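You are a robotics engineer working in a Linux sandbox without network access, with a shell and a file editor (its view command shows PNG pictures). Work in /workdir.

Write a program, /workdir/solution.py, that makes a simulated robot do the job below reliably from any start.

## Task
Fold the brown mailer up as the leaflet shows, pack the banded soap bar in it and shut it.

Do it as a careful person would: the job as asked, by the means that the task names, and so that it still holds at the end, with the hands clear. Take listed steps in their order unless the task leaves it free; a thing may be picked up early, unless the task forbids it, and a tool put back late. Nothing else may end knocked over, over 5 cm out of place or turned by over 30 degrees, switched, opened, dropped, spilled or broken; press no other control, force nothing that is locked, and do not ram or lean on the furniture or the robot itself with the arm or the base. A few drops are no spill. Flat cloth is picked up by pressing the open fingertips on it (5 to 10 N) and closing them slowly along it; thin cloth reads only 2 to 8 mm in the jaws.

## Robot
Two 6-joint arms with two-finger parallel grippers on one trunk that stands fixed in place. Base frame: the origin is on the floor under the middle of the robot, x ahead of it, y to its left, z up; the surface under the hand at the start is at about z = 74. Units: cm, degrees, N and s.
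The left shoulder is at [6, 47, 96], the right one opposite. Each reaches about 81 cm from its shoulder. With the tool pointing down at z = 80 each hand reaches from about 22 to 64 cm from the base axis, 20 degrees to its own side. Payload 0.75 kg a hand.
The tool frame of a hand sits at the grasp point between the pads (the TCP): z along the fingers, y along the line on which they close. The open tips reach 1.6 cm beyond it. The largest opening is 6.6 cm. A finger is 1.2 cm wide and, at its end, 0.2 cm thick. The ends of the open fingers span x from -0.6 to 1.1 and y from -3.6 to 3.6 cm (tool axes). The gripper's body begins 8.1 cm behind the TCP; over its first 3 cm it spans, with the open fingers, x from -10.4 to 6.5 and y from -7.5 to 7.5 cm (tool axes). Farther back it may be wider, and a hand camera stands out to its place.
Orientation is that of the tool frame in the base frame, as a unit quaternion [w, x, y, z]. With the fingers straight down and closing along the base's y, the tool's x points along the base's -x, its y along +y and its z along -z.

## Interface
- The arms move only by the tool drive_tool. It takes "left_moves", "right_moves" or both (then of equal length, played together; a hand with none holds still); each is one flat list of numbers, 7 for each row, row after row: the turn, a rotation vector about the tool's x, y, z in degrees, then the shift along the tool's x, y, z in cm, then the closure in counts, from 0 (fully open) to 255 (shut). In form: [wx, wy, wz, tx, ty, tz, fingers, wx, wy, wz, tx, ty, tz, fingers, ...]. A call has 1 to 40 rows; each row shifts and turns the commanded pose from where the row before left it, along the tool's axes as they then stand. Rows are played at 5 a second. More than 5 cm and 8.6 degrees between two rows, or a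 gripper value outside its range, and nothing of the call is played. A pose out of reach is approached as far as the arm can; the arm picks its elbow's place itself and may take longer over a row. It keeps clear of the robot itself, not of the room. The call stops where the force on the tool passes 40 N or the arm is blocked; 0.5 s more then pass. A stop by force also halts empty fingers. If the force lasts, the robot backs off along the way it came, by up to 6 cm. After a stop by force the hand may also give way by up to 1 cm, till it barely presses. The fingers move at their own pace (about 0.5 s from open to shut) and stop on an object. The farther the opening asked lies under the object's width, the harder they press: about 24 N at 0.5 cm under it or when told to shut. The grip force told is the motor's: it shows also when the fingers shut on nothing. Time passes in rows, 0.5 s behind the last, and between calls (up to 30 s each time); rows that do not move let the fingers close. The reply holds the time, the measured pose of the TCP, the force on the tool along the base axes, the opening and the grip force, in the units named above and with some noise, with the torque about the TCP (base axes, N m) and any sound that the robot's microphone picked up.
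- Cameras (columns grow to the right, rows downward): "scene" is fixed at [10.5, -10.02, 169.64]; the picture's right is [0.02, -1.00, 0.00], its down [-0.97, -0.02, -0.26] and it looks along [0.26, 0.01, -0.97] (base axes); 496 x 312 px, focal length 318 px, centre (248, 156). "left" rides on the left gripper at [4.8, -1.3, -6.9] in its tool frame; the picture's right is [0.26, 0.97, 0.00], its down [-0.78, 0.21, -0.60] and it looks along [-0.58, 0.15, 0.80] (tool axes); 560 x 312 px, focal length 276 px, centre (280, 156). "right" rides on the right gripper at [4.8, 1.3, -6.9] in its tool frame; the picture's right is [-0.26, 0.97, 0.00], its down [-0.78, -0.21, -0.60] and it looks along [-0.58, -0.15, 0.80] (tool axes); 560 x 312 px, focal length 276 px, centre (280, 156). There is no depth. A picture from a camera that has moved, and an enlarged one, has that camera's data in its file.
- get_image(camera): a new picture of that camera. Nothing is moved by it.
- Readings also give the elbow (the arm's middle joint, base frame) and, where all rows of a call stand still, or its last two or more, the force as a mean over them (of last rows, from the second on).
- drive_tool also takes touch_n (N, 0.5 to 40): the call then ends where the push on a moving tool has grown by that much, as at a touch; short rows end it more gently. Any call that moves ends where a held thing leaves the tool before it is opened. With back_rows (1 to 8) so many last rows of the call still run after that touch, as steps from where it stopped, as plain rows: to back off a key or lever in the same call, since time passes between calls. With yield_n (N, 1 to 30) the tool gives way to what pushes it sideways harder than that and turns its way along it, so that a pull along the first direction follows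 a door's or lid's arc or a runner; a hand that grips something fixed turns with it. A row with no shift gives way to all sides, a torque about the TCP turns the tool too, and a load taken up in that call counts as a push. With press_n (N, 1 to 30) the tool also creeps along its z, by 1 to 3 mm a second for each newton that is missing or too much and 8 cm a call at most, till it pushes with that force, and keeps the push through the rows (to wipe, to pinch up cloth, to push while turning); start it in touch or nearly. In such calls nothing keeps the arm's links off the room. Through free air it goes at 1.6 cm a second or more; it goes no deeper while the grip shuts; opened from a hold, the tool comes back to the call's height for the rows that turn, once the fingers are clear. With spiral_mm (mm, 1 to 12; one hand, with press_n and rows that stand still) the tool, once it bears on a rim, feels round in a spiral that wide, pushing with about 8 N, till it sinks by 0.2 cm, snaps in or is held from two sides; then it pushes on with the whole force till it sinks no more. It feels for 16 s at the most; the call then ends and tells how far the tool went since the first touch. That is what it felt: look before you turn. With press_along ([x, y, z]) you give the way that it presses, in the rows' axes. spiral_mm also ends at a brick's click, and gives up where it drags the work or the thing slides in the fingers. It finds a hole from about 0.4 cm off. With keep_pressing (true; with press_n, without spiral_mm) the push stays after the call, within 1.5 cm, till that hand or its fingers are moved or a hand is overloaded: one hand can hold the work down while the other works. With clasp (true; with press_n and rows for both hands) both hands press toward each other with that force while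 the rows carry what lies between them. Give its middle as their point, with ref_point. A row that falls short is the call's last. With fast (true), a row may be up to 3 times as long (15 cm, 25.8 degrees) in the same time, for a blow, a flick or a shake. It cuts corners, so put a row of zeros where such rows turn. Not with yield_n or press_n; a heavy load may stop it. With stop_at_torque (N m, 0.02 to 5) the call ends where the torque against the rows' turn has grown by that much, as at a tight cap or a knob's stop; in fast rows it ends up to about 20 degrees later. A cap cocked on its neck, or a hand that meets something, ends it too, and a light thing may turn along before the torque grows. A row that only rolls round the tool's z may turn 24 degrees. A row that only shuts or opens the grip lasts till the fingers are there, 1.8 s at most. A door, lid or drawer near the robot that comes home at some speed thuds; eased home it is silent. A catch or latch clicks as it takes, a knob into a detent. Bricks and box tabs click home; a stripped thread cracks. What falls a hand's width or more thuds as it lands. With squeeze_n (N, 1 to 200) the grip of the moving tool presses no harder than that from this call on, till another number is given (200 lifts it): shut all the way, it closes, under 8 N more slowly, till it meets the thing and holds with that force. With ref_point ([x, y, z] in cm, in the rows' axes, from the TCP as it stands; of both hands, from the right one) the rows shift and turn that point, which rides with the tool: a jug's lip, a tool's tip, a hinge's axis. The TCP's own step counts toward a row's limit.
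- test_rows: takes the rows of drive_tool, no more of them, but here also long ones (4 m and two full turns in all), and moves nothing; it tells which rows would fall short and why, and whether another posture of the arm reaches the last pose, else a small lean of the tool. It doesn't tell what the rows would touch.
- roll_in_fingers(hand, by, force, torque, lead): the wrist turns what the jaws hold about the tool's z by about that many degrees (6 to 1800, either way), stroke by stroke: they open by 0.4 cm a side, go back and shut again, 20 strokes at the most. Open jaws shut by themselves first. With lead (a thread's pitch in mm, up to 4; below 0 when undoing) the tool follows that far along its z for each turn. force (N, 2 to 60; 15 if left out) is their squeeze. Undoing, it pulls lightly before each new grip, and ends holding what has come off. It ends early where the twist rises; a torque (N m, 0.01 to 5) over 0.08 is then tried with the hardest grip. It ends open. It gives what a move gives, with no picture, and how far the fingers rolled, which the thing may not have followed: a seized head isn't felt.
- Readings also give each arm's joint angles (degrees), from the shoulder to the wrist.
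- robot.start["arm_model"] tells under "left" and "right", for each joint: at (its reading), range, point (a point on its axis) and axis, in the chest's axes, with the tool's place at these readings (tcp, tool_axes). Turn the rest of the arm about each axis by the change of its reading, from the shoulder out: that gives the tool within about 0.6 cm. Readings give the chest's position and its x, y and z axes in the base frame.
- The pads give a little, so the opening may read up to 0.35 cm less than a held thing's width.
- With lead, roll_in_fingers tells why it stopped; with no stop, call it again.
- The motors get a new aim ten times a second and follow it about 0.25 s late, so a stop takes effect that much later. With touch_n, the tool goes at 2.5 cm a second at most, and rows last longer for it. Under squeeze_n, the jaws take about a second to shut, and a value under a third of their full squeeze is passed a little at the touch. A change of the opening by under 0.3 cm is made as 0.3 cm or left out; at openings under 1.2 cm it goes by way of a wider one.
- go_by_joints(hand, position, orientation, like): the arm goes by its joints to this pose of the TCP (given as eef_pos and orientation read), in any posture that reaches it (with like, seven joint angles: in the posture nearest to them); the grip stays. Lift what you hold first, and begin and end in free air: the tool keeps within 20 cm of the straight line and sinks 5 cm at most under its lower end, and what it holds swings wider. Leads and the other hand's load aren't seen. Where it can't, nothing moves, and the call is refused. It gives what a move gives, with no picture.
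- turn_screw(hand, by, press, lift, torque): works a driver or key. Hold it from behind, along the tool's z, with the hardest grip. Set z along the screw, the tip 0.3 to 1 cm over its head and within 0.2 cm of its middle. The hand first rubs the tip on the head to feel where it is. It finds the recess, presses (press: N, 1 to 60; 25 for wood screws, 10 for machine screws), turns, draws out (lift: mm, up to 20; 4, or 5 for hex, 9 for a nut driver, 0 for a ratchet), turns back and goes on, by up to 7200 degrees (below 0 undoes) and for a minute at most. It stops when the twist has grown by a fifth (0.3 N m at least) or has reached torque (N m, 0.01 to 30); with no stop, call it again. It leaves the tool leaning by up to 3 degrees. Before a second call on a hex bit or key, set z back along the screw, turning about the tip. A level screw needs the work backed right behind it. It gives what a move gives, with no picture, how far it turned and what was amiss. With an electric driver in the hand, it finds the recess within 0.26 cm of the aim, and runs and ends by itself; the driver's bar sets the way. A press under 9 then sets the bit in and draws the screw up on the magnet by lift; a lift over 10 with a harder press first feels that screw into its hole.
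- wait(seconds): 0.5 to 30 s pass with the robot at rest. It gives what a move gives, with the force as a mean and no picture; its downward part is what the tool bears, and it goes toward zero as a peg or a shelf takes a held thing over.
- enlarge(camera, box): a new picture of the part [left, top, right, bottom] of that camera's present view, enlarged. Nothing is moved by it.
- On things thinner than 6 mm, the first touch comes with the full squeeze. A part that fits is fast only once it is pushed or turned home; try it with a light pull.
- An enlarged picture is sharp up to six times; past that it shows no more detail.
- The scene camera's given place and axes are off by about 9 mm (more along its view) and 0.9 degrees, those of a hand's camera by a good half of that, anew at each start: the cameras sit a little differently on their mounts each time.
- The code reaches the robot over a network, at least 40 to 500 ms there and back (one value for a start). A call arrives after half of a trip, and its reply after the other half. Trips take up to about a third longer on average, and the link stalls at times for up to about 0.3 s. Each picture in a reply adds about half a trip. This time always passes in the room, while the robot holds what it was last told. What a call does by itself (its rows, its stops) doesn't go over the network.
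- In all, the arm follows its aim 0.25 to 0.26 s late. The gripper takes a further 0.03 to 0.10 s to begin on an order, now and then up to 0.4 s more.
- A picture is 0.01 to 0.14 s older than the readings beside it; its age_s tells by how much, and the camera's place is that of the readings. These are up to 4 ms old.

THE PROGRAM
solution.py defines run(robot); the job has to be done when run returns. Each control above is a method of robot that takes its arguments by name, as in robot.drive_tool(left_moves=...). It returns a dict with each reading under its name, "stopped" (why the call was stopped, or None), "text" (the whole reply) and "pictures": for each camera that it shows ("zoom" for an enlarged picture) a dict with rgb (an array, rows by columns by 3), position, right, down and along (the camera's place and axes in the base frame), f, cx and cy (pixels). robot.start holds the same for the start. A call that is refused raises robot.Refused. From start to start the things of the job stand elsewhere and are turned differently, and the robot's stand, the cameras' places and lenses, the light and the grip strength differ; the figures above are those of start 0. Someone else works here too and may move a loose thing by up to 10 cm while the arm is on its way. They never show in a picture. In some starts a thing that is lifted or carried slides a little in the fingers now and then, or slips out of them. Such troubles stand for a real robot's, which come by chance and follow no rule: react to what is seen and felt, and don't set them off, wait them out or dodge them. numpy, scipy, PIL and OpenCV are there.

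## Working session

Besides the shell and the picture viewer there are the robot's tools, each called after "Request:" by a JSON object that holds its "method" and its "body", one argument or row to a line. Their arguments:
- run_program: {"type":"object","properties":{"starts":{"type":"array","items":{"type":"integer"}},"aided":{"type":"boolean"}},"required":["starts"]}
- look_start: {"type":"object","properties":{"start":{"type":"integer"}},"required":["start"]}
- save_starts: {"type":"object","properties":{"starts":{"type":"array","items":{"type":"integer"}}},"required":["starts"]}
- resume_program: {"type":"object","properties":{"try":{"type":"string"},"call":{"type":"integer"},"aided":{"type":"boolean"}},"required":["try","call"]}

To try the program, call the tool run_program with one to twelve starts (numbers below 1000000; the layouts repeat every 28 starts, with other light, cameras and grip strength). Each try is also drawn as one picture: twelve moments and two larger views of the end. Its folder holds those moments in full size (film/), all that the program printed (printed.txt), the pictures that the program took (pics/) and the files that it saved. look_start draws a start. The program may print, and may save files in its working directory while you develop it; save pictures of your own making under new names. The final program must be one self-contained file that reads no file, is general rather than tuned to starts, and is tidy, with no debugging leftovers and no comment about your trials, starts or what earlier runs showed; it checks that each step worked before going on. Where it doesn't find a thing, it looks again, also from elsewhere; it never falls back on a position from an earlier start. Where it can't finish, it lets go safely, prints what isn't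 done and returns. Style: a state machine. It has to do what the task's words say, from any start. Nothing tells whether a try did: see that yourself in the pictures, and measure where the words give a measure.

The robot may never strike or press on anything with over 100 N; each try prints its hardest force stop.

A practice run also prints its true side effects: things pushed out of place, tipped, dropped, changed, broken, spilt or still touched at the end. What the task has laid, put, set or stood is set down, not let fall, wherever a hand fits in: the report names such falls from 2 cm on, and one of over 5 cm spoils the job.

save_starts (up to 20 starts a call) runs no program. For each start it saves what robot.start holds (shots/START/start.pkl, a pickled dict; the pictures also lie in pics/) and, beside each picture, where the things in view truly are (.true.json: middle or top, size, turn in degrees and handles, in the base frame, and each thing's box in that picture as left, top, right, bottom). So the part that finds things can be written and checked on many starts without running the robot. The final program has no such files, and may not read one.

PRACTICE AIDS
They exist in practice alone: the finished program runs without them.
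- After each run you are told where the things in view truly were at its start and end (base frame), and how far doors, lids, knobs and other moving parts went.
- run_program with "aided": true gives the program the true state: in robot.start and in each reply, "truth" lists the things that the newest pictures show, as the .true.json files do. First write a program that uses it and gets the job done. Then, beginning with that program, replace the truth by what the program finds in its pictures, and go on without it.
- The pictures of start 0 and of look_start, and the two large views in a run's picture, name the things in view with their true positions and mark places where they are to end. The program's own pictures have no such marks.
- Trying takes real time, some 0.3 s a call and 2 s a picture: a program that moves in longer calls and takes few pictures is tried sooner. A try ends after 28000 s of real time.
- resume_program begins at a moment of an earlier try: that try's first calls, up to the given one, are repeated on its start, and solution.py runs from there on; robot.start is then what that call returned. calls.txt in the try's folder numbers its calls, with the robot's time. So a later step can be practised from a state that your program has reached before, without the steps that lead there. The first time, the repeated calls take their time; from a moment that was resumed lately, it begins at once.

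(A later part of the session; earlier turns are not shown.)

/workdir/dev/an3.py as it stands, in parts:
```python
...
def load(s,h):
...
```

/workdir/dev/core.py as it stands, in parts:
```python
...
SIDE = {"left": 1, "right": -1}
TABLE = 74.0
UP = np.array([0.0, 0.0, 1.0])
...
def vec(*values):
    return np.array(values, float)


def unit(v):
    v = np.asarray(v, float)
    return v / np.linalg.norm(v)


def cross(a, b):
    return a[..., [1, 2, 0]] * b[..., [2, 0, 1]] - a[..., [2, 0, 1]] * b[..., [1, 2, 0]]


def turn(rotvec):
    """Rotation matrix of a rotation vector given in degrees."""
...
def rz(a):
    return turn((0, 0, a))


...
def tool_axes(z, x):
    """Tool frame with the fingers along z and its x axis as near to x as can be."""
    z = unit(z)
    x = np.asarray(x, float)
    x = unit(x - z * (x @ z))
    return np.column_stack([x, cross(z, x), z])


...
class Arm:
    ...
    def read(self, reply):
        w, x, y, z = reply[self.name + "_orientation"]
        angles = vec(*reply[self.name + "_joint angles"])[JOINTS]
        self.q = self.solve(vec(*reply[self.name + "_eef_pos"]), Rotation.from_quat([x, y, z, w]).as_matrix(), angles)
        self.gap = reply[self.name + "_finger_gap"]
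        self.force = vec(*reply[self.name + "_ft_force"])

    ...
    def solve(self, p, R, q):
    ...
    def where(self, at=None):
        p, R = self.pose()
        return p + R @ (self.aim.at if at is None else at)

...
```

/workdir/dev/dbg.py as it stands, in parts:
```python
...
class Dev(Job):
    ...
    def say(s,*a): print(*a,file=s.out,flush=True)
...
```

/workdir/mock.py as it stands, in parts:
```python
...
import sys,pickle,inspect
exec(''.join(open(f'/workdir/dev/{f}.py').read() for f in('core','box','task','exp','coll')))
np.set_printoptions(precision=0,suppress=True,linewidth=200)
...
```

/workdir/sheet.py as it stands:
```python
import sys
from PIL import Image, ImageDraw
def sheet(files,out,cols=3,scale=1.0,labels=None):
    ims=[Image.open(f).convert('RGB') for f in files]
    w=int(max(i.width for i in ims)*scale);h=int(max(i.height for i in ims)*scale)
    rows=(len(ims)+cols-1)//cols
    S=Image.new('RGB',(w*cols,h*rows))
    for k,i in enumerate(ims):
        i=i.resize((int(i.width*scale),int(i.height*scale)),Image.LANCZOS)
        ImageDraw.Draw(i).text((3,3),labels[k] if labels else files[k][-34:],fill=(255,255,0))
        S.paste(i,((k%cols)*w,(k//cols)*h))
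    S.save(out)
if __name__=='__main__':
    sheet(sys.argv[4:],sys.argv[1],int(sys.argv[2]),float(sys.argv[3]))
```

View /tmp/s.png

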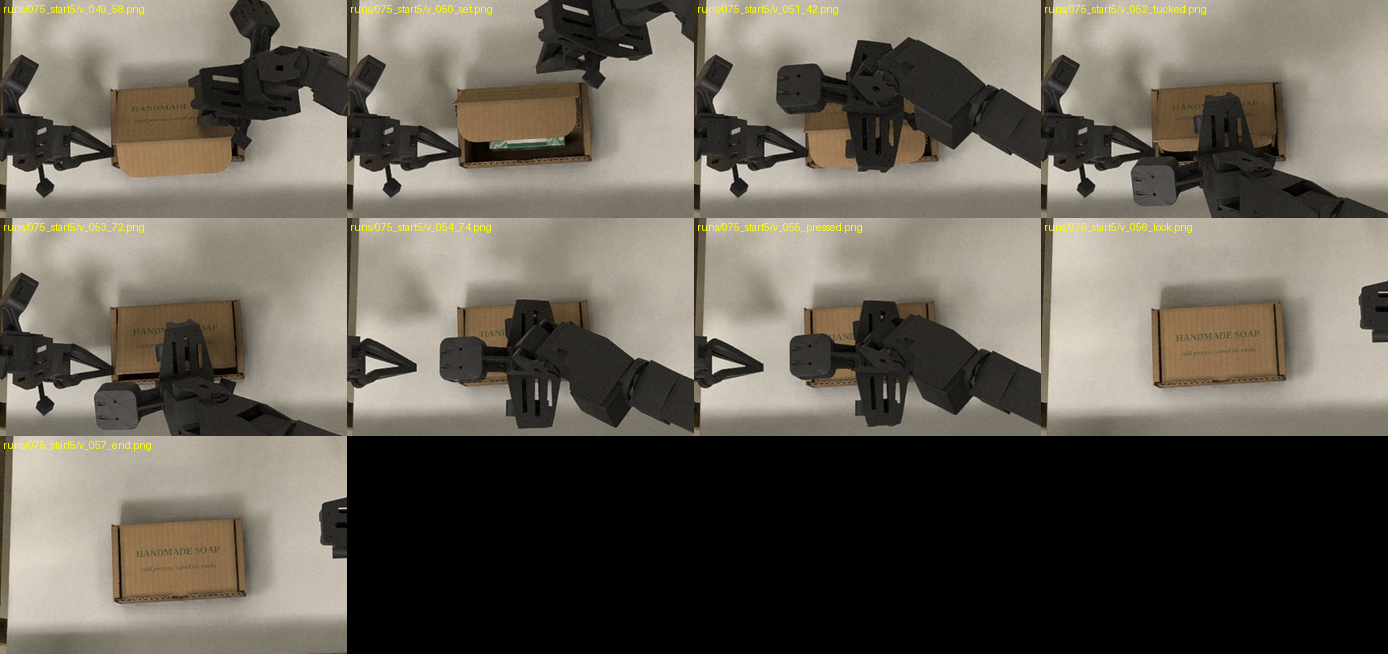

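```bash
cd /workdir && cp dev/task.py dev/task_v1.py && cat dev/vis0.py dev/an2.py dev/an3.py dev/e4.py; ls runs/075_start5 runs/075_start5/pics | head -30; ls shots/5 shots/5/pics; grep -l log.pkl dev/*.py
```

```text
import numpy as np, cv2
from scipy import ndimage as ndi
from kin import rod, rlog
TH=0.3
HALF=[(-10.6,1.0),(-10.6,8.55),(-10.45,8.6),(-10.3,10.7),(-8.85,13.3),(-5.85,13.3),(-5.5,12.95),(-5.25,12.95),(-5.25,14.4),(-4.92,14.45),(-4.6,20.38),(-0.95,20.38),(-0.9,20.68),(0.9,20.68),(0.95,20.38),(4.6,20.38),(4.92,14.45),(5.25,14.4),(5.25,12.95),(5.5,12.95),(5.85,13.3),(8.85,13.3),(10.3,10.7),(10.45,8.6),(10.9,8.2),(11.4,9.3),(12.3,10.35),(13.6,11.4),(15.25,12.38),(18.35,12.38),(20.0,7.85),(20.6,7.8),(20.65,7.3),(23.6,7.3),(24.5,7.05),(25.2,6.4),(25.45,5.5),(25.45,0)]
def outline_samples(half=HALF,ds=0.5):
    P=[];N=[];E=[]
    for i in range(len(half)-1):
        a,b=np.array(half[i]),np.array(half[i+1]); L=np.linalg.norm(b-a)
        if L<1.0: continue
        d=(b-a)/L; n=np.array([-d[1],d[0]])
        for t in np.linspace(0.3,L-0.3,max(2,int(L/ds))):
            for sg in(1,-1):
                P.append([*((a+d*t)*[1,sg]),TH]); N.append([*(n*[1,sg]),0]); E.append(i)
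    for sg in (1,-1):
        for x in (-0.7,-0.25,0.25,0.7):
            P.append([x,sg*7.98,TH]); N.append([0,sg,0]); E.append(100)
            P.append([x,sg*8.42,TH]); N.append([0,-sg,0]); E.append(101)
        P.append([1.08,sg*8.2,TH]); N.append([-1,0,0]); E.append(102)
        P.append([-1.08,sg*8.2,TH]); N.append([1,0,0]); E.append(102)
    return np.array(P),np.array(N,float),np.array(E)
def camR(c): return np.column_stack([c['right'],c['down'],c['along']])
def project(Rc,pc,c,P):
    q=(P-pc)@Rc; z=np.maximum(q[:,2],1e-3)
    return np.stack([c['cx']+c['f']*q[:,0]/z,c['cy']+c['f']*q[:,1]/z],1),q[:,2]
def brown(rgb):
    im=rgb.astype(np.float32); s=im.sum(2)
    r=(im[...,0]+1)/(im[...,2]+1); ok=s>0.6*np.percentile(s,90)
    k=np.percentile(r[ok],15); k=min(k,1.3)
    return im[...,0]-k*im[...,2],s/3
def sample(im,uv): return cv2.remap(im,(uv[...,0]-0.5).astype(np.float32),(uv[...,1]-0.5).astype(np.float32),cv2.INTER_LINEAR,borderMode=cv2.BORDER_REPLICATE)
def find_edges(F,L,uv,n,rng,dark):
    t=np.arange(-rng-3,rng+3.01,0.5); pts=uv[:,None]+n[:,None]*t[None,:,None]
    f=sample(F,pts); l=sample(L,pts); gr=f[:,:-4]-f[:,4:]; tt=t[2:-2]
    gr=gr[:,4:-4]; tt=tt[4:-4]; out=l[:,12:]
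    sc=np.where(out>dark,gr,0)*(1-0.3*np.abs(tt)/rng)
    k=sc.argmax(1); i=np.arange(len(k)); k=np.clip(k,2,len(tt)-3)
    w=np.stack([np.maximum(gr[i,k+j]-0.5*gr[i,k],0) for j in range(-2,3)],1)+1e-6
    off=tt[k]+0.5*(w@np.arange(-2,3))/w.sum(1)
    return off,sc[i,k]
def fit_cam(c,P,N,Rc,pc,coarse=True):
    F,L=brown(c['rgb']); F=cv2.GaussianBlur(F,(0,0),0.8); H,W=F.shape; dark=0.35*np.percentile(L,90)
    lvl=np.percentile(F,90)
    if coarse:
        G=cv2.GaussianBlur(np.clip(F/lvl,0,1),(0,0),2); Lb=(L>dark).astype(np.float32); best=(-1e9,None)
        for a in np.radians(np.arange(-6,6.1,1.5)):
            R1=Rc@rod(np.array([0,0,a])); uv,z=project(R1,pc,c,P); u2,_=project(R1,pc,c,P+0.1*N); n=u2-uv; n/=np.linalg.norm(n,axis=1)[:,None]+1e-9
            ok=(z>3)&(uv[:,0]>-30)&(uv[:,0]<W+30)&(uv[:,1]>-30)&(uv[:,1]<H+30); uv=uv[ok]; n=n[ok]
            if len(uv)<10: return None
            S=np.array([(x,y) for x in range(-39,40,3) for y in range(-39,40,3)],float)
            pi=uv[None]+S[:,None]-4*n; po=pi+8*n
            ins=(po[...,0]>0)&(po[...,0]<W)&(po[...,1]>0)&(po[...,1]<H)
            sc=((sample(G,pi)-sample(G,po))*sample(Lb,po)*sample(Lb,pi)*ins).sum(1)
            k=sc.argmax()
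            if sc[k]>best[0]: best=(sc[k],R1@rod(np.array([S[k,1],-S[k,0],0])/c['f']/1.2))
        Rc=best[1]
    for rng in (14,12,9,7,5,3,3,2,2):
        uv,z=project(Rc,pc,c,P); u2,_=project(Rc,pc,c,P+0.02*N); u3,_=project(Rc,pc,c,P+0.02*np.cross(N,[0,0,1]))
        d=u3-uv; d/=np.linalg.norm(d,axis=1)[:,None]+1e-12; n=np.stack([-d[:,1],d[:,0]],1); gain=((u2-uv)*n).sum(1)/0.02; n*=np.sign(gain)[:,None]
        ok=(z>3)&(uv[:,0]>4)&(uv[:,0]<W-4)&(uv[:,1]>4)&(uv[:,1]<H-4); idx=np.where(ok)[0]
        if len(idx)<15: return None
        off,sc=find_edges(F,L,uv[idx],n[idx],rng,dark); g=sc>0.2*lvl; idx=idx[g]; off=off[g]
        if len(idx)<15: return None
        tgt=uv[idx]+n[idx]*off[:,None]; nn=n[idx]
        for it in range(4):
            q=(P[idx]-pc)@Rc; u,_=project(Rc,pc,c,P[idx]); r=((u-tgt)*nn).sum(1)
            a=c['f']/q[:,2:]*np.column_stack([nn,-(nn*q[:,:2]).sum(1)/q[:,2]])
            J=np.hstack([np.cross(a,q),-a]); w=1/(1+(r/(0.25*rng))**2)
            A=J.T@(J*w[:,None]); dx=-np.linalg.solve(A+np.diag([200,200,200,1,1,1.])*0.3,J.T@(w*r))
            pc=pc+Rc@dx[3:]; Rc=Rc@rod(dx[:3])
    return dict(R=Rc,p=pc,idx=idx,res=r,w=w,gain=np.abs(gain[idx]),tgt=tgt,n=nn,A=A,nvis=ok.sum())
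import pickle,sys; sys.path.insert(0,'/workdir/dev')
from kin import *; from vis0 import *
np.set_printoptions(precision=2,suppress=True,linewidth=200)
P0,N0,E=outline_samples(); allr=[]
for s in (5,6,8):
    D=pickle.load(open(f'/workdir/runs/010_start{s}/log.pkl','rb'))
    m=[t for t in D['start']['truth'] if t['name']=='brown mailer'][0]
    Rm=rod(np.array([0,0,np.radians(m['yaw']+90)])); P=P0@Rm.T+[*m['centre'][:2],74]; N=N0@Rm.T
    out=[];ims=[]
    for d in D['log']:
        if 'pic' not in d: continue
        c=d['pic']; Rc=Rot.from_matrix(camR(c)).as_matrix(); f=fit_cam(c,P,N,Rc,c['position'])
        if f is None: continue
        good=(np.abs(f['res'])<1).sum()
        im=c['rgb'].copy(); uv,z=project(f['R'],f['p'],c,P)
        for u in uv[z>3]: cv2.circle(im,(int(u[0]),int(u[1])),1,(255,0,0),-1)
        cv2.putText(im,f'{good}/{f["nvis"]} {np.median(np.abs(f["res"])):.2f}',(5,20),0,0.7,(255,255,0),2)
        if d['kind']=='fin': ims.append(cv2.resize(im,(400,223),interpolation=cv2.INTER_AREA))
        f['good']=good; out.append(dict(h=d['h'],r=d['r'],kind=d['kind'],cam={k:v for k,v in c.items() if k!='rgb'},fit=f))
        if good>60 and good>0.8*len(f['res']): allr.append(np.column_stack([E[f['idx']],-f['res']/f['gain'],f['gain']]))
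    pickle.dump(dict(fits=out,P=P,start=D['start']),open(f'/tmp/fits{s}.pkl','wb'))
    if s==5: cv2.imwrite('/tmp/s.png',np.vstack([np.hstack(ims[i:i+4]) for i in range(28,44,4)])[:,:,::-1])
    print(s,len(out),[o['fit']['good'] for o in out])
A=np.vstack(allr)
for e in np.unique(A[:,0]):
    a=A[A[:,0]==e]; print(int(e),HALF[int(e):int(e)+2] if e<100 else '',len(a),np.round([np.median(a[:,1]),a[:,1].std()],3))
import pickle,sys; sys.path.insert(0,'/workdir/dev')
from kin import *; from vis0 import *
from scipy.optimize import least_squares
np.set_printoptions(precision=2,suppress=True,linewidth=200)
def grav(K,q):
    p,R,ax,pt=K.chain(q)
    ms=[(0.8,pt[1]+0.7*(pt[2]-pt[1])),(0.32,pt[2]+0.45*(pt[4]-pt[2])),(0.41,pt[2]+0.85*(pt[4]-pt[2])),(0.115,p-R[:,2]*15),(0.6,p+R@[-1.5,0,-10])]
    own=[1,2,3,4,5]; tau=np.zeros(6)
    for j in range(6):
        for o,(m,c) in zip(own,ms):
            if o>=j: tau[j]+=ax[j]@np.cross((c-pt[j])/100,[0,0,-9.81*m])
    return tau
def load(s,h):
    D=pickle.load(open(f'/tmp/fits{s}.pkl','rb')); K=Kin(D['start'],h); S=[]
    for o in D['fits']:
        f=o['fit']
        if o['h']!=h or f['good']<80 or f['good']<0.9*len(f['res']): continue
        r=o['r']; q=np.array(r[h+'_joint angles'])[USED]; p=np.array(r[h+'_eef_pos']); R=quatR(r[h+'_orientation'])
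        c=o['cam']; Rc=Rot.from_matrix(camR(c)).as_matrix()
        S.append(dict(q=K.ik(p,R,q),p=p,R=R,Rc=Rc,pc=c['position'],Rt=f['R'],pt=f['p'],kind=o['kind'],A=f['A'],F=r[h+'_ft_force'],Tq=r[h+'_torque']))
    Rm=Rot.from_matrix([x['R'].T@x['Rc'] for x in S]).mean().as_matrix(); tm=np.mean([x['R'].T@(x['pc']-x['p']) for x in S],0)
    for x in S: x['R']=x['Rc']@Rm.T; x['q']=K.ik(x['p'],x['R'],x['q']); x['g']=grav(K,x['q'])
    return K,S,Rm,tm
if __name__=='__main__':
  for s in(5,6,8):
    for h in('left','right'):
        K,S,Rm,tm=load(s,h)
        def res(x,mode,raw=False):
            out=[]
            for d in S:
                dq=x[:6].copy()
                if mode>=1: dq+=x[12:18]*d['g']
                if mode>=2: dq+=x[18:24]*np.tanh(d['g']/np.array([1,.5,.3,.05,.05,.03]))
                p,R=K.fk(d['q']+dq); p=p+x[24:27]
                Rt=d['Rt']@(Rm@rod(np.radians(x[6:9]))).T; pt=d['pt']-Rt@(tm+x[9:12])
                out.append(np.r_[pt-p,np.degrees(rlog(Rt@R.T))*(1 if raw else 0.25)])
            if raw: return np.array(out)
            return np.r_[np.ravel(out),x*0.01,x[24:27]*0.1]
        print(s,h,len(S),'mount',tm,'raw',np.sqrt((res(np.zeros(27),0,True)**2).mean(0)))
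        for mode in(0,1,2):
            r=least_squares(res,np.zeros(27),args=(mode,),loss='soft_l1',f_scale=0.1); x=r.x
            print('  ',mode,np.sqrt((res(x,mode,True)**2).mean(0)),'off',x[:6],'mnt',x[6:12],'c',x[12:18] if mode else '','b',x[18:24] if mode>1 else '',x[24:])
import pickle
def run(robot):
    g=Rig(robot); T=Truth(g); rng=np.random.default_rng(1); log=[]
    def rec(h,pic=False,kind=''):
        d=dict(h=h,kind=kind,cmd=[np.array(g.cmd[h][0]),np.array(g.cmd[h][1])],r={k:v for k,v in g.last.items() if k.startswith(h+'_')})
        if pic: d['pic']=g.pic(h)
        log.append(d)
    park={'left':[30,32,100],'right':[30,-36,100]}
    g.go(left=[(park['left'],DOWN,0)],right=[(park['right'],DOWN,0)])
    sc=[zoom_at(g,T.W([7,0,0]),22)]
    for h,sg in(('left',1),('right',-1)):
        n=0
        while n<36:
            tilt=rng.uniform(0,60); az=rng.uniform(-50,50); roll=rng.uniform(-100,100)
            R=Rz(az)@Rx(-sg*tilt)@Rz(-az+roll)@DOWN
            tgt=T.W([rng.uniform(-2,12),rng.uniform(-8,8)+sg*3,0])
            view=R@unit([-0.45,0.1*sg,0.85]); cam=R@np.array([4.8,-1.3*sg,-6.9])
            if view[2]>-0.45: continue
            dist=rng.uniform(17,28)
            p=tgt-view*dist-cam
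            pts=np.array([p+R@np.array(v) for v in([0,4,2],[0,-4,2],[-11,7.5,-9],[-11,-7.5,-9],[7,7.5,-8],[7,-7.5,-8],[-12,0,-14],[0,0,-22])])
            if pts[:,2].min()<79 or pts[:,0].min()<20 or pts[:,0].max()>58: continue
            n+=1
            g.go(**{h:[(g.cmd[h][0]+[0,0,4],None,0),(p+[0,0,4],R,0)]}); rec(h,kind='big')
            d=unit(rng.normal(size=3))
            g.go(**{h:[(p+d*2+[0,0,1],R,0)]}); rec(h,kind='mid')
            g.go(**{h:[(p,R,0)]},hold=2); rec(h,True,'fin')
            if n%4==0:
                for k in range(6):
                    g.go(**{h:[(g.cmd[h][0]+d*0.25,None,0)]}); rec(h,k in(1,5),'small')
        g.go(**{h:[(g.cmd[h][0]+[0,0,6],None,0),(park[h],DOWN,0)]})
    pickle.dump(dict(log=log,start=robot.start,sc=sc),open('log.pkl','wb'))
runs/075_start5:
calls.txt
film
film.png
out.txt
pics
printed.txt
solution.py
state_shut.txt
v_049_58.png
v_050_set.png
v_051_42.png
v_052_tucked.png
v_053_72.png
v_054_74.png
v_055_pressed.png
v_056_look.png
v_057_end.png

runs/075_start5/pics:
461_zoom.json
461_zoom.png
464_zoom.json
464_zoom.png
471_zoom.json
471_zoom.png
473_zoom.json
473_zoom.png
475_zoom.json
475_zoom.png
shots/5:
pics
start.pkl

shots/5/pics:
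000_left.json
000_left.png
000_left.true.json
000_right.json
000_right.png
000_right.true.json
000_scene.json
000_scene.png
000_scene.true.json
dev/an1.py
dev/an2.py
dev/an4.py
dev/an5.py
dev/e4.py
dev/e5.py
```

```bash
cd /workdir && python3 sheet.py /tmp/s.png 4 0.75 $(for i in 0 1 2 3 4 5 6 7 8 9 10 11 12 13; do ls shots/$i/pics/*scene.png; done)
```

```text
(no output)
```

View /tmp/s.png

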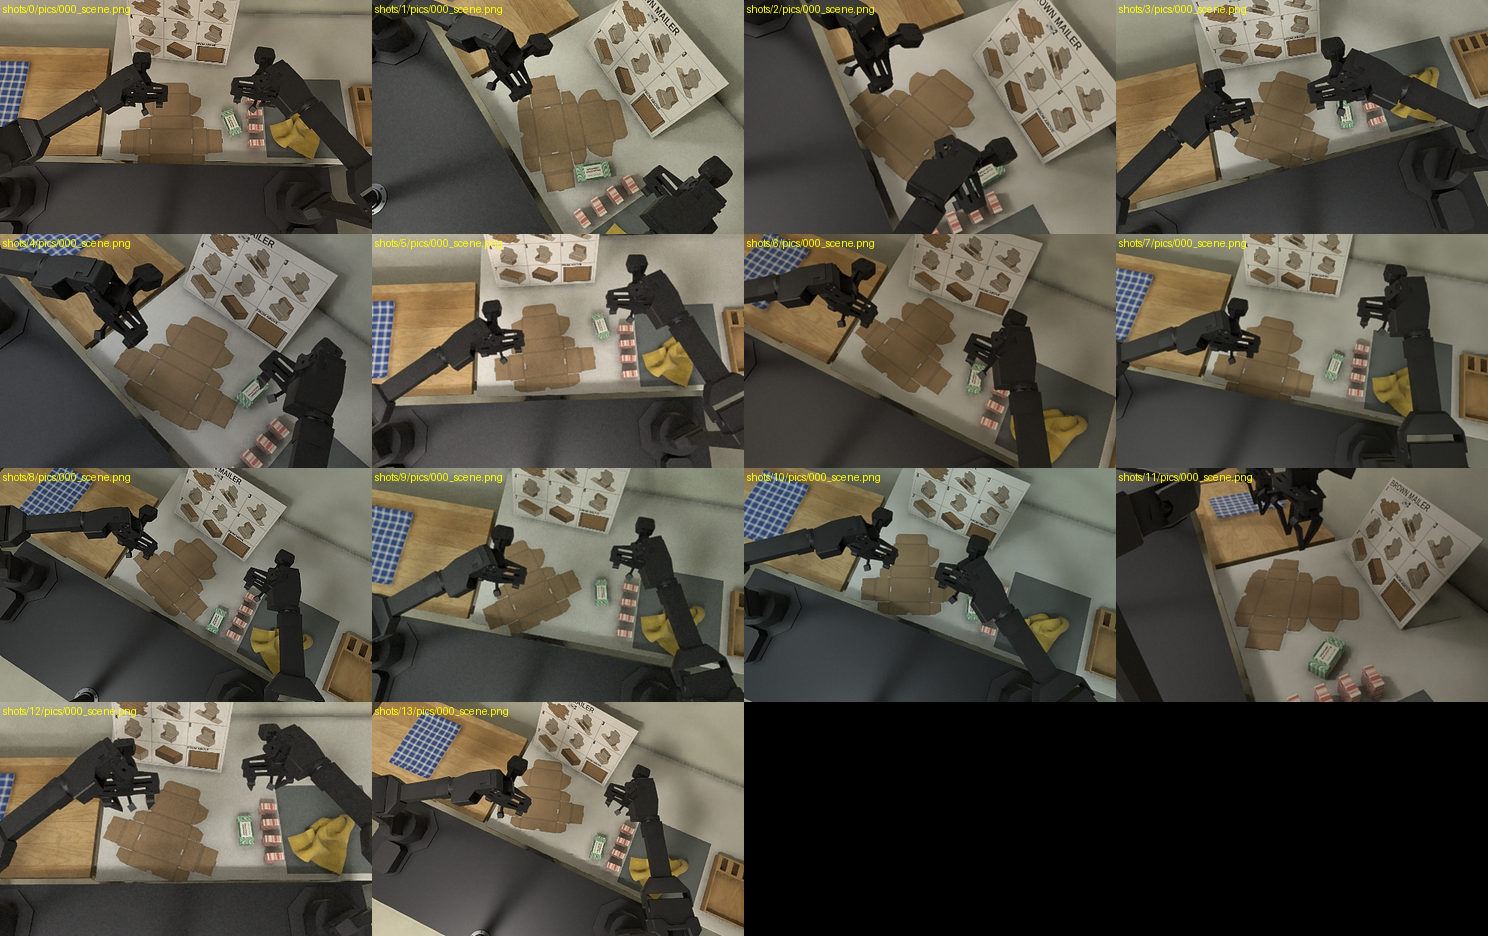

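```bash
cd /workdir && python3 - <<'E'
import pickle,numpy as np,json
np.set_printoptions(precision=2,suppress=True,linewidth=200)
for i in range(14):
    s=pickle.load(open(f'shots/{i}/start.pkl','rb')); c=s['pictures']['scene']
    T={t['name']:t for t in (lambda d: d if isinstance(d,list) else d.get('things',d))(json.load(open(f'shots/{i}/pics/000_scene.true.json')))}
    m=T.get('brown mailer',{}); so=T.get('banded soap bar',{})
    print(i,np.array(c['position']),np.array(c['along']),round(c['f']),c['rgb'].shape[:2],'hf',round(s['pictures']['left']['f']),'M',m.get('centre'),m.get('yaw'),m.get('size'),'S',so.get('centre'),so.get('yaw'),np.array(s['left_eef_pos']).round(),np.array(s['right_eef_pos']).round())
print(s.keys()); print(c.keys())
E
cat runs/075_start5/pics/461_zoom.json; python3 -c "
from PIL import Image; print(Image.open('/workdir/runs/075_start5/pics/461_zoom.png').size)"; nproc
```

```text
0 [ 10.5  -10.02 169.64] [ 0.26  0.01 -0.97] 318 (312, 496) hf 276 M [27.5, -4.1, 74.1] -88.0 [17.6, 10.3, 0.3] S [35.3, -28.0, 75.5] 21.0 [35.  3. 98.] [ 36. -29. 101.]
1 [ 20.29 -33.83 168.65] [ 0.19  0.29 -0.94] 387 (312, 496) hf 276 M [34.5, -7.9, 74.1] -114.0 [17.6, 10.3, 0.3] S [37.9, -27.6, 75.5] -24.0 [ 29.   0. 101.] [ 41. -44. 102.]
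2 [ 23.68 -37.3  165.86] [ 0.16  0.33 -0.93] 429 (312, 496) hf 276 M [31.6, -8.0, 74.1] -67.0 [17.6, 10.3, 0.3] S [47.4, -29.0, 75.5] 5.0 [ 29.  -1. 100.] [ 34. -30.  97.]
3 [ 12.84  -4.   167.67] [ 0.24 -0.06 -0.97] 337 (312, 496) hf 276 M [32.3, 0.9, 74.1] -122.0 [17.6, 10.3, 0.3] S [32.6, -26.7, 75.5] -7.0 [34. 11. 98.] [ 31. -18. 106.]
4 [ 15.15 -28.87 164.36] [ 0.29  0.3  -0.91] 392 (312, 496) hf 276 M [33.5, -5.4, 74.1] -75.0 [17.6, 10.3, 0.3] S [48.6, -24.6, 75.5] 178.0 [ 29.   4. 106.] [ 43. -30. 100.]
5 [ 19.97  -9.54 169.64] [ 0.19 -0.01 -0.98] 318 (312, 496) hf 276 M [32.4, -4.2, 74.1] -85.0 [17.6, 10.3, 0.3] S [46.8, -27.5, 75.5] 14.0 [35.  7. 97.] [ 44. -31. 102.]
6 [ 14.21 -25.2  166.31] [ 0.28  0.13 -0.95] 331 (312, 496) hf 276 M [36.9, -3.6, 74.1] -101.0 [17.6, 10.3, 0.3] S [39.4, -32.4, 75.5] 11.0 [ 35.   6. 101.] [ 36. -32. 102.]
7 [ 13.68 -21.94 170.3 ] [ 0.25  0.05 -0.97] 307 (312, 496) hf 276 M [26.8, -5.1, 74.1] -92.0 [17.6, 10.3, 0.3] S [35.8, -32.7, 75.5] 170.0 [ 29.  -1. 100.] [ 42. -39. 107.]
8 [ 15.64 -19.94 168.74] [ 0.21  0.12 -0.97] 284 (312, 496) hf 276 M [34.1, -1.8, 74.1] -106.0 [17.6, 10.3, 0.3] S [29.1, -28.4, 75.5] 2.0 [34.  8. 98.] [ 41. -35.  98.]
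9 [ 24.53 -10.68 170.71] [ 0.18  0.03 -0.98] 318 (312, 496) hf 276 M [33.7, 0.8, 74.1] -55.0 [17.6, 10.3, 0.3] S [41.2, -26.3, 75.5] -168.0 [ 35.   6. 104.] [ 47. -30.  98.]
10 [ 16.56 -10.24 167.4 ] [ 0.22  0.08 -0.97] 299 (312, 496) hf 276 M [32.0, 3.1, 74.1] -71.0 [17.6, 10.3, 0.3] S [34.0, -23.9, 75.5] 14.0 [ 33.  13. 100.] [ 32. -14. 105.]
11 [ 16.12 -70.16 135.76] [ 0.3   0.72 -0.63] 393 (312, 496) hf 276 M [35.5, -3.7, 74.1] -120.0 [17.6, 10.3, 0.3] S [39.2, -31.0, 75.5] 34.0 [ 35.   4. 101.] [ 34. -24. 107.]
12 [  5.97  -7.68 166.17] [ 0.36 -0.   -0.93] 351 (312, 496) hf 276 M [32.5, 1.7, 74.1] -110.0 [17.6, 10.3, 0.3] S [37.0, -28.6, 75.5] 2.0 [ 35.   5. 103.] [ 42. -29.  99.]
13 [ 16.81 -13.97 170.33] [ 0.21  0.1  -0.97] 286 (312, 496) hf 276 M [38.1, 3.2, 74.1] -74.0 [17.6, 10.3, 0.3] S [32.0, -28.3, 75.5] -173.0 [ 28.   7. 107.] [ 44. -27.  99.]
dict_keys(['stopped', 'text', 'clock', 'left_eef_pos', 'left_orientation', 'left_ft_force', 'left_torque', 'left_finger_gap', 'left_gripper_force', 'left_joint angles', 'left_elbow', 'right_eef_pos', 'right_orientation', 'right_ft_force', 'right_torque', 'right_finger_gap', 'right_gripper_force', 'right_joint angles', 'right_elbow', 'chest position', 'chest axes', 'pictures', 'arm_model'])
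dict_keys(['position', 'right', 'down', 'along', 'f', 'cx', 'cy', 'age_s', 'rgb'])
{"position": [19.97, -9.54, 169.64], "right": [-0.031, -0.9995, 0.0], "down": [-0.9817, 0.0305, -0.1881], "along": [0.188, -0.0058, -0.9822], "f": 962.0, "cx": 335.8, "cy": 142.4, "age_s": 0.06}(496, 312)
2
```

```bash
cd /workdir && cat > dev/box.py <<'E'


# ---------------------------------------------------------------- the mailer

CARD = 0.3


def _panels():
    """name: (parent, a point on its crease, the way out across the crease, outline) on the flat blank."""
    def across(*half):
        return [*half, *[(x, -y) for x, y in half[::-1]]]

    def along(*half):
        return [*half, *[(-x, y) for x, y in half[::-1]]]

    panels = {
        "base": (None, (-5.15, 0), (1, 0), across((-5.15, 8.82), (5.14, 8.82))),
        "front": ("base", (-5.15, 0), (-1, 0), across((-9.9, 0.4), (-10.6, 1.0), (-10.6, 8.55), (-5.15, 8.55))),
        "back": ("base", (5.14, 0), (1, 0), across((5.14, 8.55), (10.65, 8.55))),
        "lid": ("back", (10.65, 0), (1, 0), across((10.65, 7.8), (20.61, 7.8))),
        "tuck": ("lid", (20.61, 0), (1, 0), across((20.61, 7.3), (23.6, 7.3), (24.5, 7.05), (25.2, 6.4), (25.45, 5.5))),
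    }
    ear = [(5.5, 8.5), (5.5, 12.95), (5.85, 13.3), (8.85, 13.3), (10.3, 10.7), (10.45, 8.5)]
    wing = [(10.8, 7.72), (10.9, 8.2), (11.4, 9.3), (12.3, 10.35), (13.6, 11.4), (15.25, 12.38), (18.35, 12.38), (20.05, 7.72)]
    for side, s in SIDE.items():
        for name, parent, crease, outline in (
                ("front ear", "front", 8.5, [(-x, y) for x, y in ear]),
                ("back ear", "back", 8.5, ear),
                ("wing", "lid", 7.72, wing),
                ("outer", "base", 8.82, along((-5.25, 8.82), (-5.25, 14.34))),
                ("top", f"{side} outer", 14.34, along((-4.92, 14.34), (-4.92, 15.01))),
                ("inner", f"{side} top", 15.01, along((-4.89, 15.01), (-4.6, 20.38), (-0.95, 20.38), (-0.9, 20.68)))):
            panels[f"{side} {name}"] = (parent, (0, s * crease), (0, s), [(x, s * y) for x, y in outline])
    return panels


def _rims(spacing=0.5):
    """Points along the panels' edges: which panel, where on the blank, and the way out there."""
    rims = []
    for index, (*_, outline) in enumerate(PANELS.values()):
        corners = np.array([(x, y, 0.0) for x, y in outline])
        sense = np.sign(cross(corners, np.roll(corners, -1, 0))[:, 2].sum())
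        for a, b in zip(corners, np.roll(corners, -1, 0)):
            length = np.linalg.norm(b - a)
            if length > 1.0:
                way = unit(b - a)
                rims += [(index, a + way * t, sense * cross(way, UP)) for t in np.linspace(0.3, length - 0.3, int(length / spacing))]
    return [np.array(column) for column in zip(*rims)]


PANELS = _panels()
RIM_PANEL, RIM_SPOT, RIM_OUT = _rims()


class Mailer:
    """Where the mailer's base lies, and how far each crease is folded."""

    def __init__(self, x, y, yaw, folds=None):
        self.centre, self.yaw = vec(x, y, TABLE), yaw
        self.folds = {**dict.fromkeys(PANELS, 0.0), **(folds or {})}

    @property
    def place(self):
        return vec(*self.centre[:2], self.yaw)

    def frame(self, panel="base", folds=None):
        """Rotation and shift that take points of the flat blank to where that panel has them."""
        parent, crease, out, _ = PANELS[panel]
        R, t = self.frame(parent, folds) if parent else (rz(self.yaw), self.centre)
        angle = (folds or {}).get(panel, self.folds[panel])
        fold, pivot = turn((out[1] * angle, -out[0] * angle, 0)), vec(*crease, CARD / 2)
        return R @ fold, t + R @ (pivot - fold @ pivot)

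    def point(self, x, y, z, panel="base", folds=None):
        R, t = self.frame(panel, folds)
        return t + R @ vec(x, y, z)

    def way(self, x, y, z):
        return rz(self.yaw) @ vec(x, y, z)

    def axes(self, z, x):
        return tool_axes(self.way(*z), self.way(*x))

    def points(self, panels, spots):
        """Where spots of the blank are now, given the numbers of their panels."""
        R, t = map(np.array, zip(*map(self.frame, PANELS)))
        return np.einsum("nij,nj->ni", R[panels], spots) + t[panels]

    def faces(self):
        """Corners of both faces of every panel."""
        for panel, (*_, outline) in PANELS.items():
            R, t = self.frame(panel)
            for z in (0.0, CARD):
                yield np.array([(x, y, z) for x, y in outline]) @ R.T + t
E
cat > dev/see.py <<'E'


# ---------------------------------------------------------------- seeing

def camera_pose(picture):
    """Place and axes (right, down, along) of a camera as its picture gives them."""
    axes = np.column_stack([picture[key] for key in ("right", "down", "along")])
    return vec(*picture["position"]), Rotation.from_matrix(axes).as_matrix()


def nudged(pose, change):
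    """A pose shifted along (cm) and turned about (degrees) its own axes."""
    p, R = pose
    return p + R @ change[:3], R @ turn(change[3:])


def chained(first, second):
    return first[0] + first[1] @ second[0], first[1] @ second[1]


def between(first, second):
    """The second pose in the frame of the first."""
    return first[1].T @ (second[0] - first[0]), first[1].T @ second[1]


class View:
    """A picture, the pose that it was taken from, and what its colours say."""

    def __init__(self, picture, pose):
        self.pose, self.f, self.middle = pose, picture["f"], vec(picture["cx"], picture["cy"])
        rgb = cv2.GaussianBlur(picture["rgb"].astype(np.float32), (0, 0), 0.8)
        unclipped = rgb[rgb.max(2) < 250]
        white = np.median(unclipped[unclipped[:, 2] >= np.percentile(unclipped[:, 2], 85)], axis=0)
        red, green, blue = np.moveaxis(rgb / white + 0.02, 2, 0)
        warmth, tint, light = np.log(red / blue), np.log(green / np.sqrt(red * blue)), (red + green + blue) / 3
        self.brown = red - blue
        self.card = ((warmth > 0.25) & (np.abs(tint) < 0.2)).astype(np.float32)
        self.bare = ((self.card == 0) & (light > 0.4)).astype(np.float32)
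        self.green = (np.log(green / red) > 0.14) & (tint > 0.07) & (light > 0.2)
        rows, columns = np.indices(light.shape) + 0.5
        x, y, _ = np.moveaxis(self.ground(np.dstack([columns, rows])), 2, 0)
        self.evidence = (self.card * ((x > 12) & (x < 64) & (y > -36) & (y < 23)) - self.bare).astype(np.float32)

    def project(self, points, pose=None):
        p, R = pose or self.pose
        q = (points - p) @ R
        return self.middle + self.f * q[..., :2] / np.maximum(q[..., 2:], 1.0)

    def ground(self, pixels, height=TABLE):
        """Where the rays through these pixels meet a level plane."""
        p, R = self.pose
        rays = (pixels - self.middle) / self.f @ R[:, :2].T + R[:, 2]
        return p + rays * (height - p[2]) / np.minimum(rays[..., 2:], -1e-3)

    @staticmethod
    def sample(image, pixels):
        return ndimage.map_coordinates(image, [pixels[..., 1] - 0.5, pixels[..., 0] - 0.5], order=1)

    def mask(self, box):
        """The pixels that the mailer covers."""
        mask = np.zeros(self.card.shape, np.uint8)
        for corners in box.faces():
            cv2.fillPoly(mask, [np.clip((self.project(corners) - 0.5) * 16, -1e5, 1e5).astype(np.int32)], 1, shift=4)
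        return mask

    def contour(self, box):
        """Points on the mailer's outline in this view: their panels, spots, pixels and outward normals."""
        low, high, ahead, out = (self.project(box.points(RIM_PANEL, RIM_SPOT + step))
                                 for step in (0, CARD * UP, 0.1 * cross(UP, RIM_OUT), 0.1 * RIM_OUT))
        normals = (ahead - low)[:, ::-1] * (1, -1)
        normals *= (np.sign((normals * (out - low)).sum(1)) / (np.linalg.norm(normals, axis=1) + 1e-9))[:, None]
        upper = (((high - low) * normals).sum(1) > 0)[:, None]
        pixels, mask = np.where(upper, high, low), self.mask(box).astype(np.float32)
        keep = ((pixels > 4) & (pixels < vec(*mask.shape[::-1]) - 4)).all(1) & (np.linalg.norm(ahead - low, axis=1) > 0.1)
        for step in (2.0, 4.0):
            keep &= self.sample(mask, pixels + step * normals) < 0.3
        return RIM_PANEL[keep], (RIM_SPOT + upper * CARD * UP)[keep], pixels[keep], normals[keep]

    def edges(self, pixels, normals, reach):
        """How far along each normal, within `reach` pixels, card gives way to bare ground (nan: nowhere)."""
        steps = np.arange(-2 * int(reach) - 6, 2 * int(reach) + 7) / 2
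        line = pixels[:, None] + normals[:, None] * steps[:, None]
        brown, card, bare = (self.sample(image, line) for image in (self.brown, self.card, self.bare))
        fall = np.maximum(brown[:, 4:-8] - brown[:, 8:-4], 0)
        steps = steps[6:-6]
        merit = fall * card[:, :-12] * bare[:, 12:] * (1 - 0.4 * np.abs(steps) / reach)
        best = merit.argmax(1)
        weights = np.maximum(fall - 0.5 * fall[np.arange(len(best)), best, None], 0) * (np.abs(steps - steps[best, None]) < 1.2)
        return np.where(merit.max(1) > 0.03, weights @ steps / (weights.sum(1) + 1e-9), np.nan)

    def scale(self, box):
        """Pixels to the cm at the mailer."""
        return self.f / np.linalg.norm(box.centre - self.pose[0])


def search(box, views, reach, swing, step=1.0):
    """The mailer moved, by up to `reach` cm and `swing` degrees, to where its outline suits the views best."""
    offsets = np.arange(-reach, reach + 1e-6, step)
    shifts = np.array([(x, y, 0) for x in offsets for y in offsets])
    yaws = np.arange(-swing, swing + 1e-6, 4 * step)
    scores = np.zeros((len(yaws), len(shifts)))
    for view in views:
        panels, spots, pixels, normals = (column[::3] for column in view.contour(box))
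        points = box.points(panels, spots)
        depths = (points - view.pose[0]) @ view.pose[1][:, 2]
        outward = normals @ view.pose[1][:, :2].T * (depths / view.f * view.scale(box) * 0.7 * step)[:, None]
        for i, yaw in enumerate(yaws):
            for sign in (1, -1):
                moved = (points - sign * outward - box.centre) @ rz(yaw).T + box.centre
                scores[i] += sign * view.sample(view.evidence, view.project(moved + shifts[:, None])).sum(1)
    i, k = np.unravel_index(scores.argmax(), scores.shape)
    return Mailer(*(box.place + (*shifts[k, :2], yaws[i])), box.folds)


def align(views, build, leeway, reaches=(1.2, 0.9, 0.6, 0.4, 0.3, 0.3)):
    """Fit the mailer's outline to the views.

    `build` makes a mailer and the views' poses from numbers that stray from zero by about `leeway`.
    Gives the best numbers, and how many points of the outline were met of how many that were in sight."""
    leeway, x = np.asarray(leeway, float), np.zeros(len(leeway))
    for reach in reaches:
        box, poses = build(x)
        matches, seen = [], 0
        for view, view.pose in zip(views, poses):
            panels, spots, pixels, normals = view.contour(box)
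            offsets = view.edges(pixels, normals, max(reach * view.scale(box), 2))
            found = np.isfinite(offsets)
            seen += (found | (view.sample(np.abs(view.evidence), pixels + 3 * normals) > 0.5)).sum()
            matches.append((panels[found], spots[found], (pixels + normals * offsets[:, None])[found], normals[found] / view.scale(box)))

        def misses(numbers):
            trial, trial_poses = build(numbers)
            return np.concatenate([((view.project(trial.points(panels, spots), pose) - pixels) * normals).sum(1)
                                   for view, pose, (panels, spots, pixels, normals) in zip(views, trial_poses, matches)])
        miss = misses(x)
        slopes = np.column_stack([(misses(x + step) - miss) * 100 for step in np.diag(leeway / 100)])
        change = np.zeros(len(x))
        for _ in range(4):
            weights = 1 / ((0.25 * reach + 0.1) ** 2 * (1 + ((miss + slopes @ change) / (0.25 * reach)) ** 2))
            change = -np.linalg.solve(slopes.T * weights @ slopes + np.eye(len(x)), slopes.T * weights @ miss + x / leeway)
        x = x + change * leeway
    for view, view.pose in zip(views, build(x)[1]):
        pass
    return x, int((np.abs(miss + slopes @ change) < 0.15).sum()), int(seen)


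def locate_camera(view, box):
    """Correct a view's pose by the flat blank; tells whether the blank was seen well enough for that."""
    seeming = search(box, [view], 6, 12)
    back = rz(box.yaw - seeming.yaw)
    guess = box.centre + back @ (view.pose[0] - seeming.centre), back @ view.pose[1]
    _, met, seen = align([view], lambda x: (box, [nudged(guess, x)]), [1.5] * 3 + [3] * 3, (1.5, 1.2, 0.9, 0.6, 0.4, 0.3, 0.2, 0.2))
    return met, seen
E
cat > /tmp/t1.py <<'E'
import pickle,time,json
exec(''.join(open(f'/workdir/dev/{f}.py').read() for f in('core','box','see')))
np.set_printoptions(precision=2,suppress=True,linewidth=200)
ims=[]
def draw(view,pic,box,txt=''):
    im=pic['rgb'].copy(); im[view.evidence==0]//=2; im[view.green]=(0,255,0)
    _,_,px,n=view.contour(box)
    for u in px: cv2.circle(im,(int(u[0]),int(u[1])),1,(255,0,0),-1)
    cv2.putText(im,txt,(5,20),0,0.6,(255,255,0),2); return im
for i in range(14):
    s=pickle.load(open(f'/workdir/shots/{i}/start.pkl','rb')); c=s['pictures']['scene']
    T={t['name']:t for t in (lambda d: d if isinstance(d,list) else d.get('things',d))(json.load(open(f'/workdir/shots/{i}/pics/000_scene.true.json')))}
    t=time.time(); v=View(c,camera_pose(c)); b=search(Mailer(35,-4,0),[v],18,180,1.5); t1=time.time()-t
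    x,met,seen=align([v],lambda x:(Mailer(*(b.place+x[:3])),[nudged(camera_pose(c),x[3:])]),[3,3,8]+[.5]*6)
    m=T['brown mailer']; print(i,b.place,b.place+x[:3]-[*m['centre'][:2],m['yaw']+90],met,seen,round(t1,1),round(time.time()-t,1))
    ims.append(cv2.resize(draw(v,c,Mailer(*(b.place+x[:3]))),None,fx=.75,fy=.75,interpolation=cv2.INTER_AREA))
ims+=[ims[0]*0]*2
cv2.imwrite('/tmp/s.png',np.vstack([np.hstack(ims[i:i+4]) for i in range(0,16,4)])[:,:,::-1])
E
python3 /tmp/t1.py
```

```text
0 [26. -4.  0.] [-1.62  0.26 -0.29] 173 186 0.4 0.5
1 [ 35.  -7. -24.] [0.09 1.04 0.45] 234 237 0.4 0.5
2 [30.5 -7.  24. ] [-0.49  3.03 -0.12] 165 172 0.4 0.5
3 [ 32.   2. -30.] [ 0.72  1.25 -0.06] 155 161 0.5 0.6
4 [33.5 -5.5 18. ] [-1.22  0.24  0.8 ] 242 242 0.4 0.4
5 [33.5 -4.   6. ] [0.72 0.09 0.06] 218 228 0.4 0.4
6 [ 35.  -4. -12.] [-2.4   0.26 -1.16] 231 233 0.4 0.5
7 [26.  -2.5  0. ] [-2.14  0.7   0.55] 168 180 0.4 0.4
8 [ 33.5  -1.  -18. ] [-0.4   0.99 -1.34] 228 229 0.4 0.4
9 [33.5  2.  36. ] [ 0.62  1.54 -0.6 ] 185 204 0.4 0.4
10 [32.  5. 18.] [0.15 1.64 0.42] 177 205 0.4 0.4
11 [ 36.5  -2.5 -30. ] [-0.09  0.49  0.4 ] 249 249 0.4 0.4
12 [ 32.    0.5 -18. ] [-1.62 -0.18  0.06] 218 230 0.4 0.5
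13 [39.5  5.  18. ] [ 2.12  2.81 -0.28] 183 206 0.4 0.4
```

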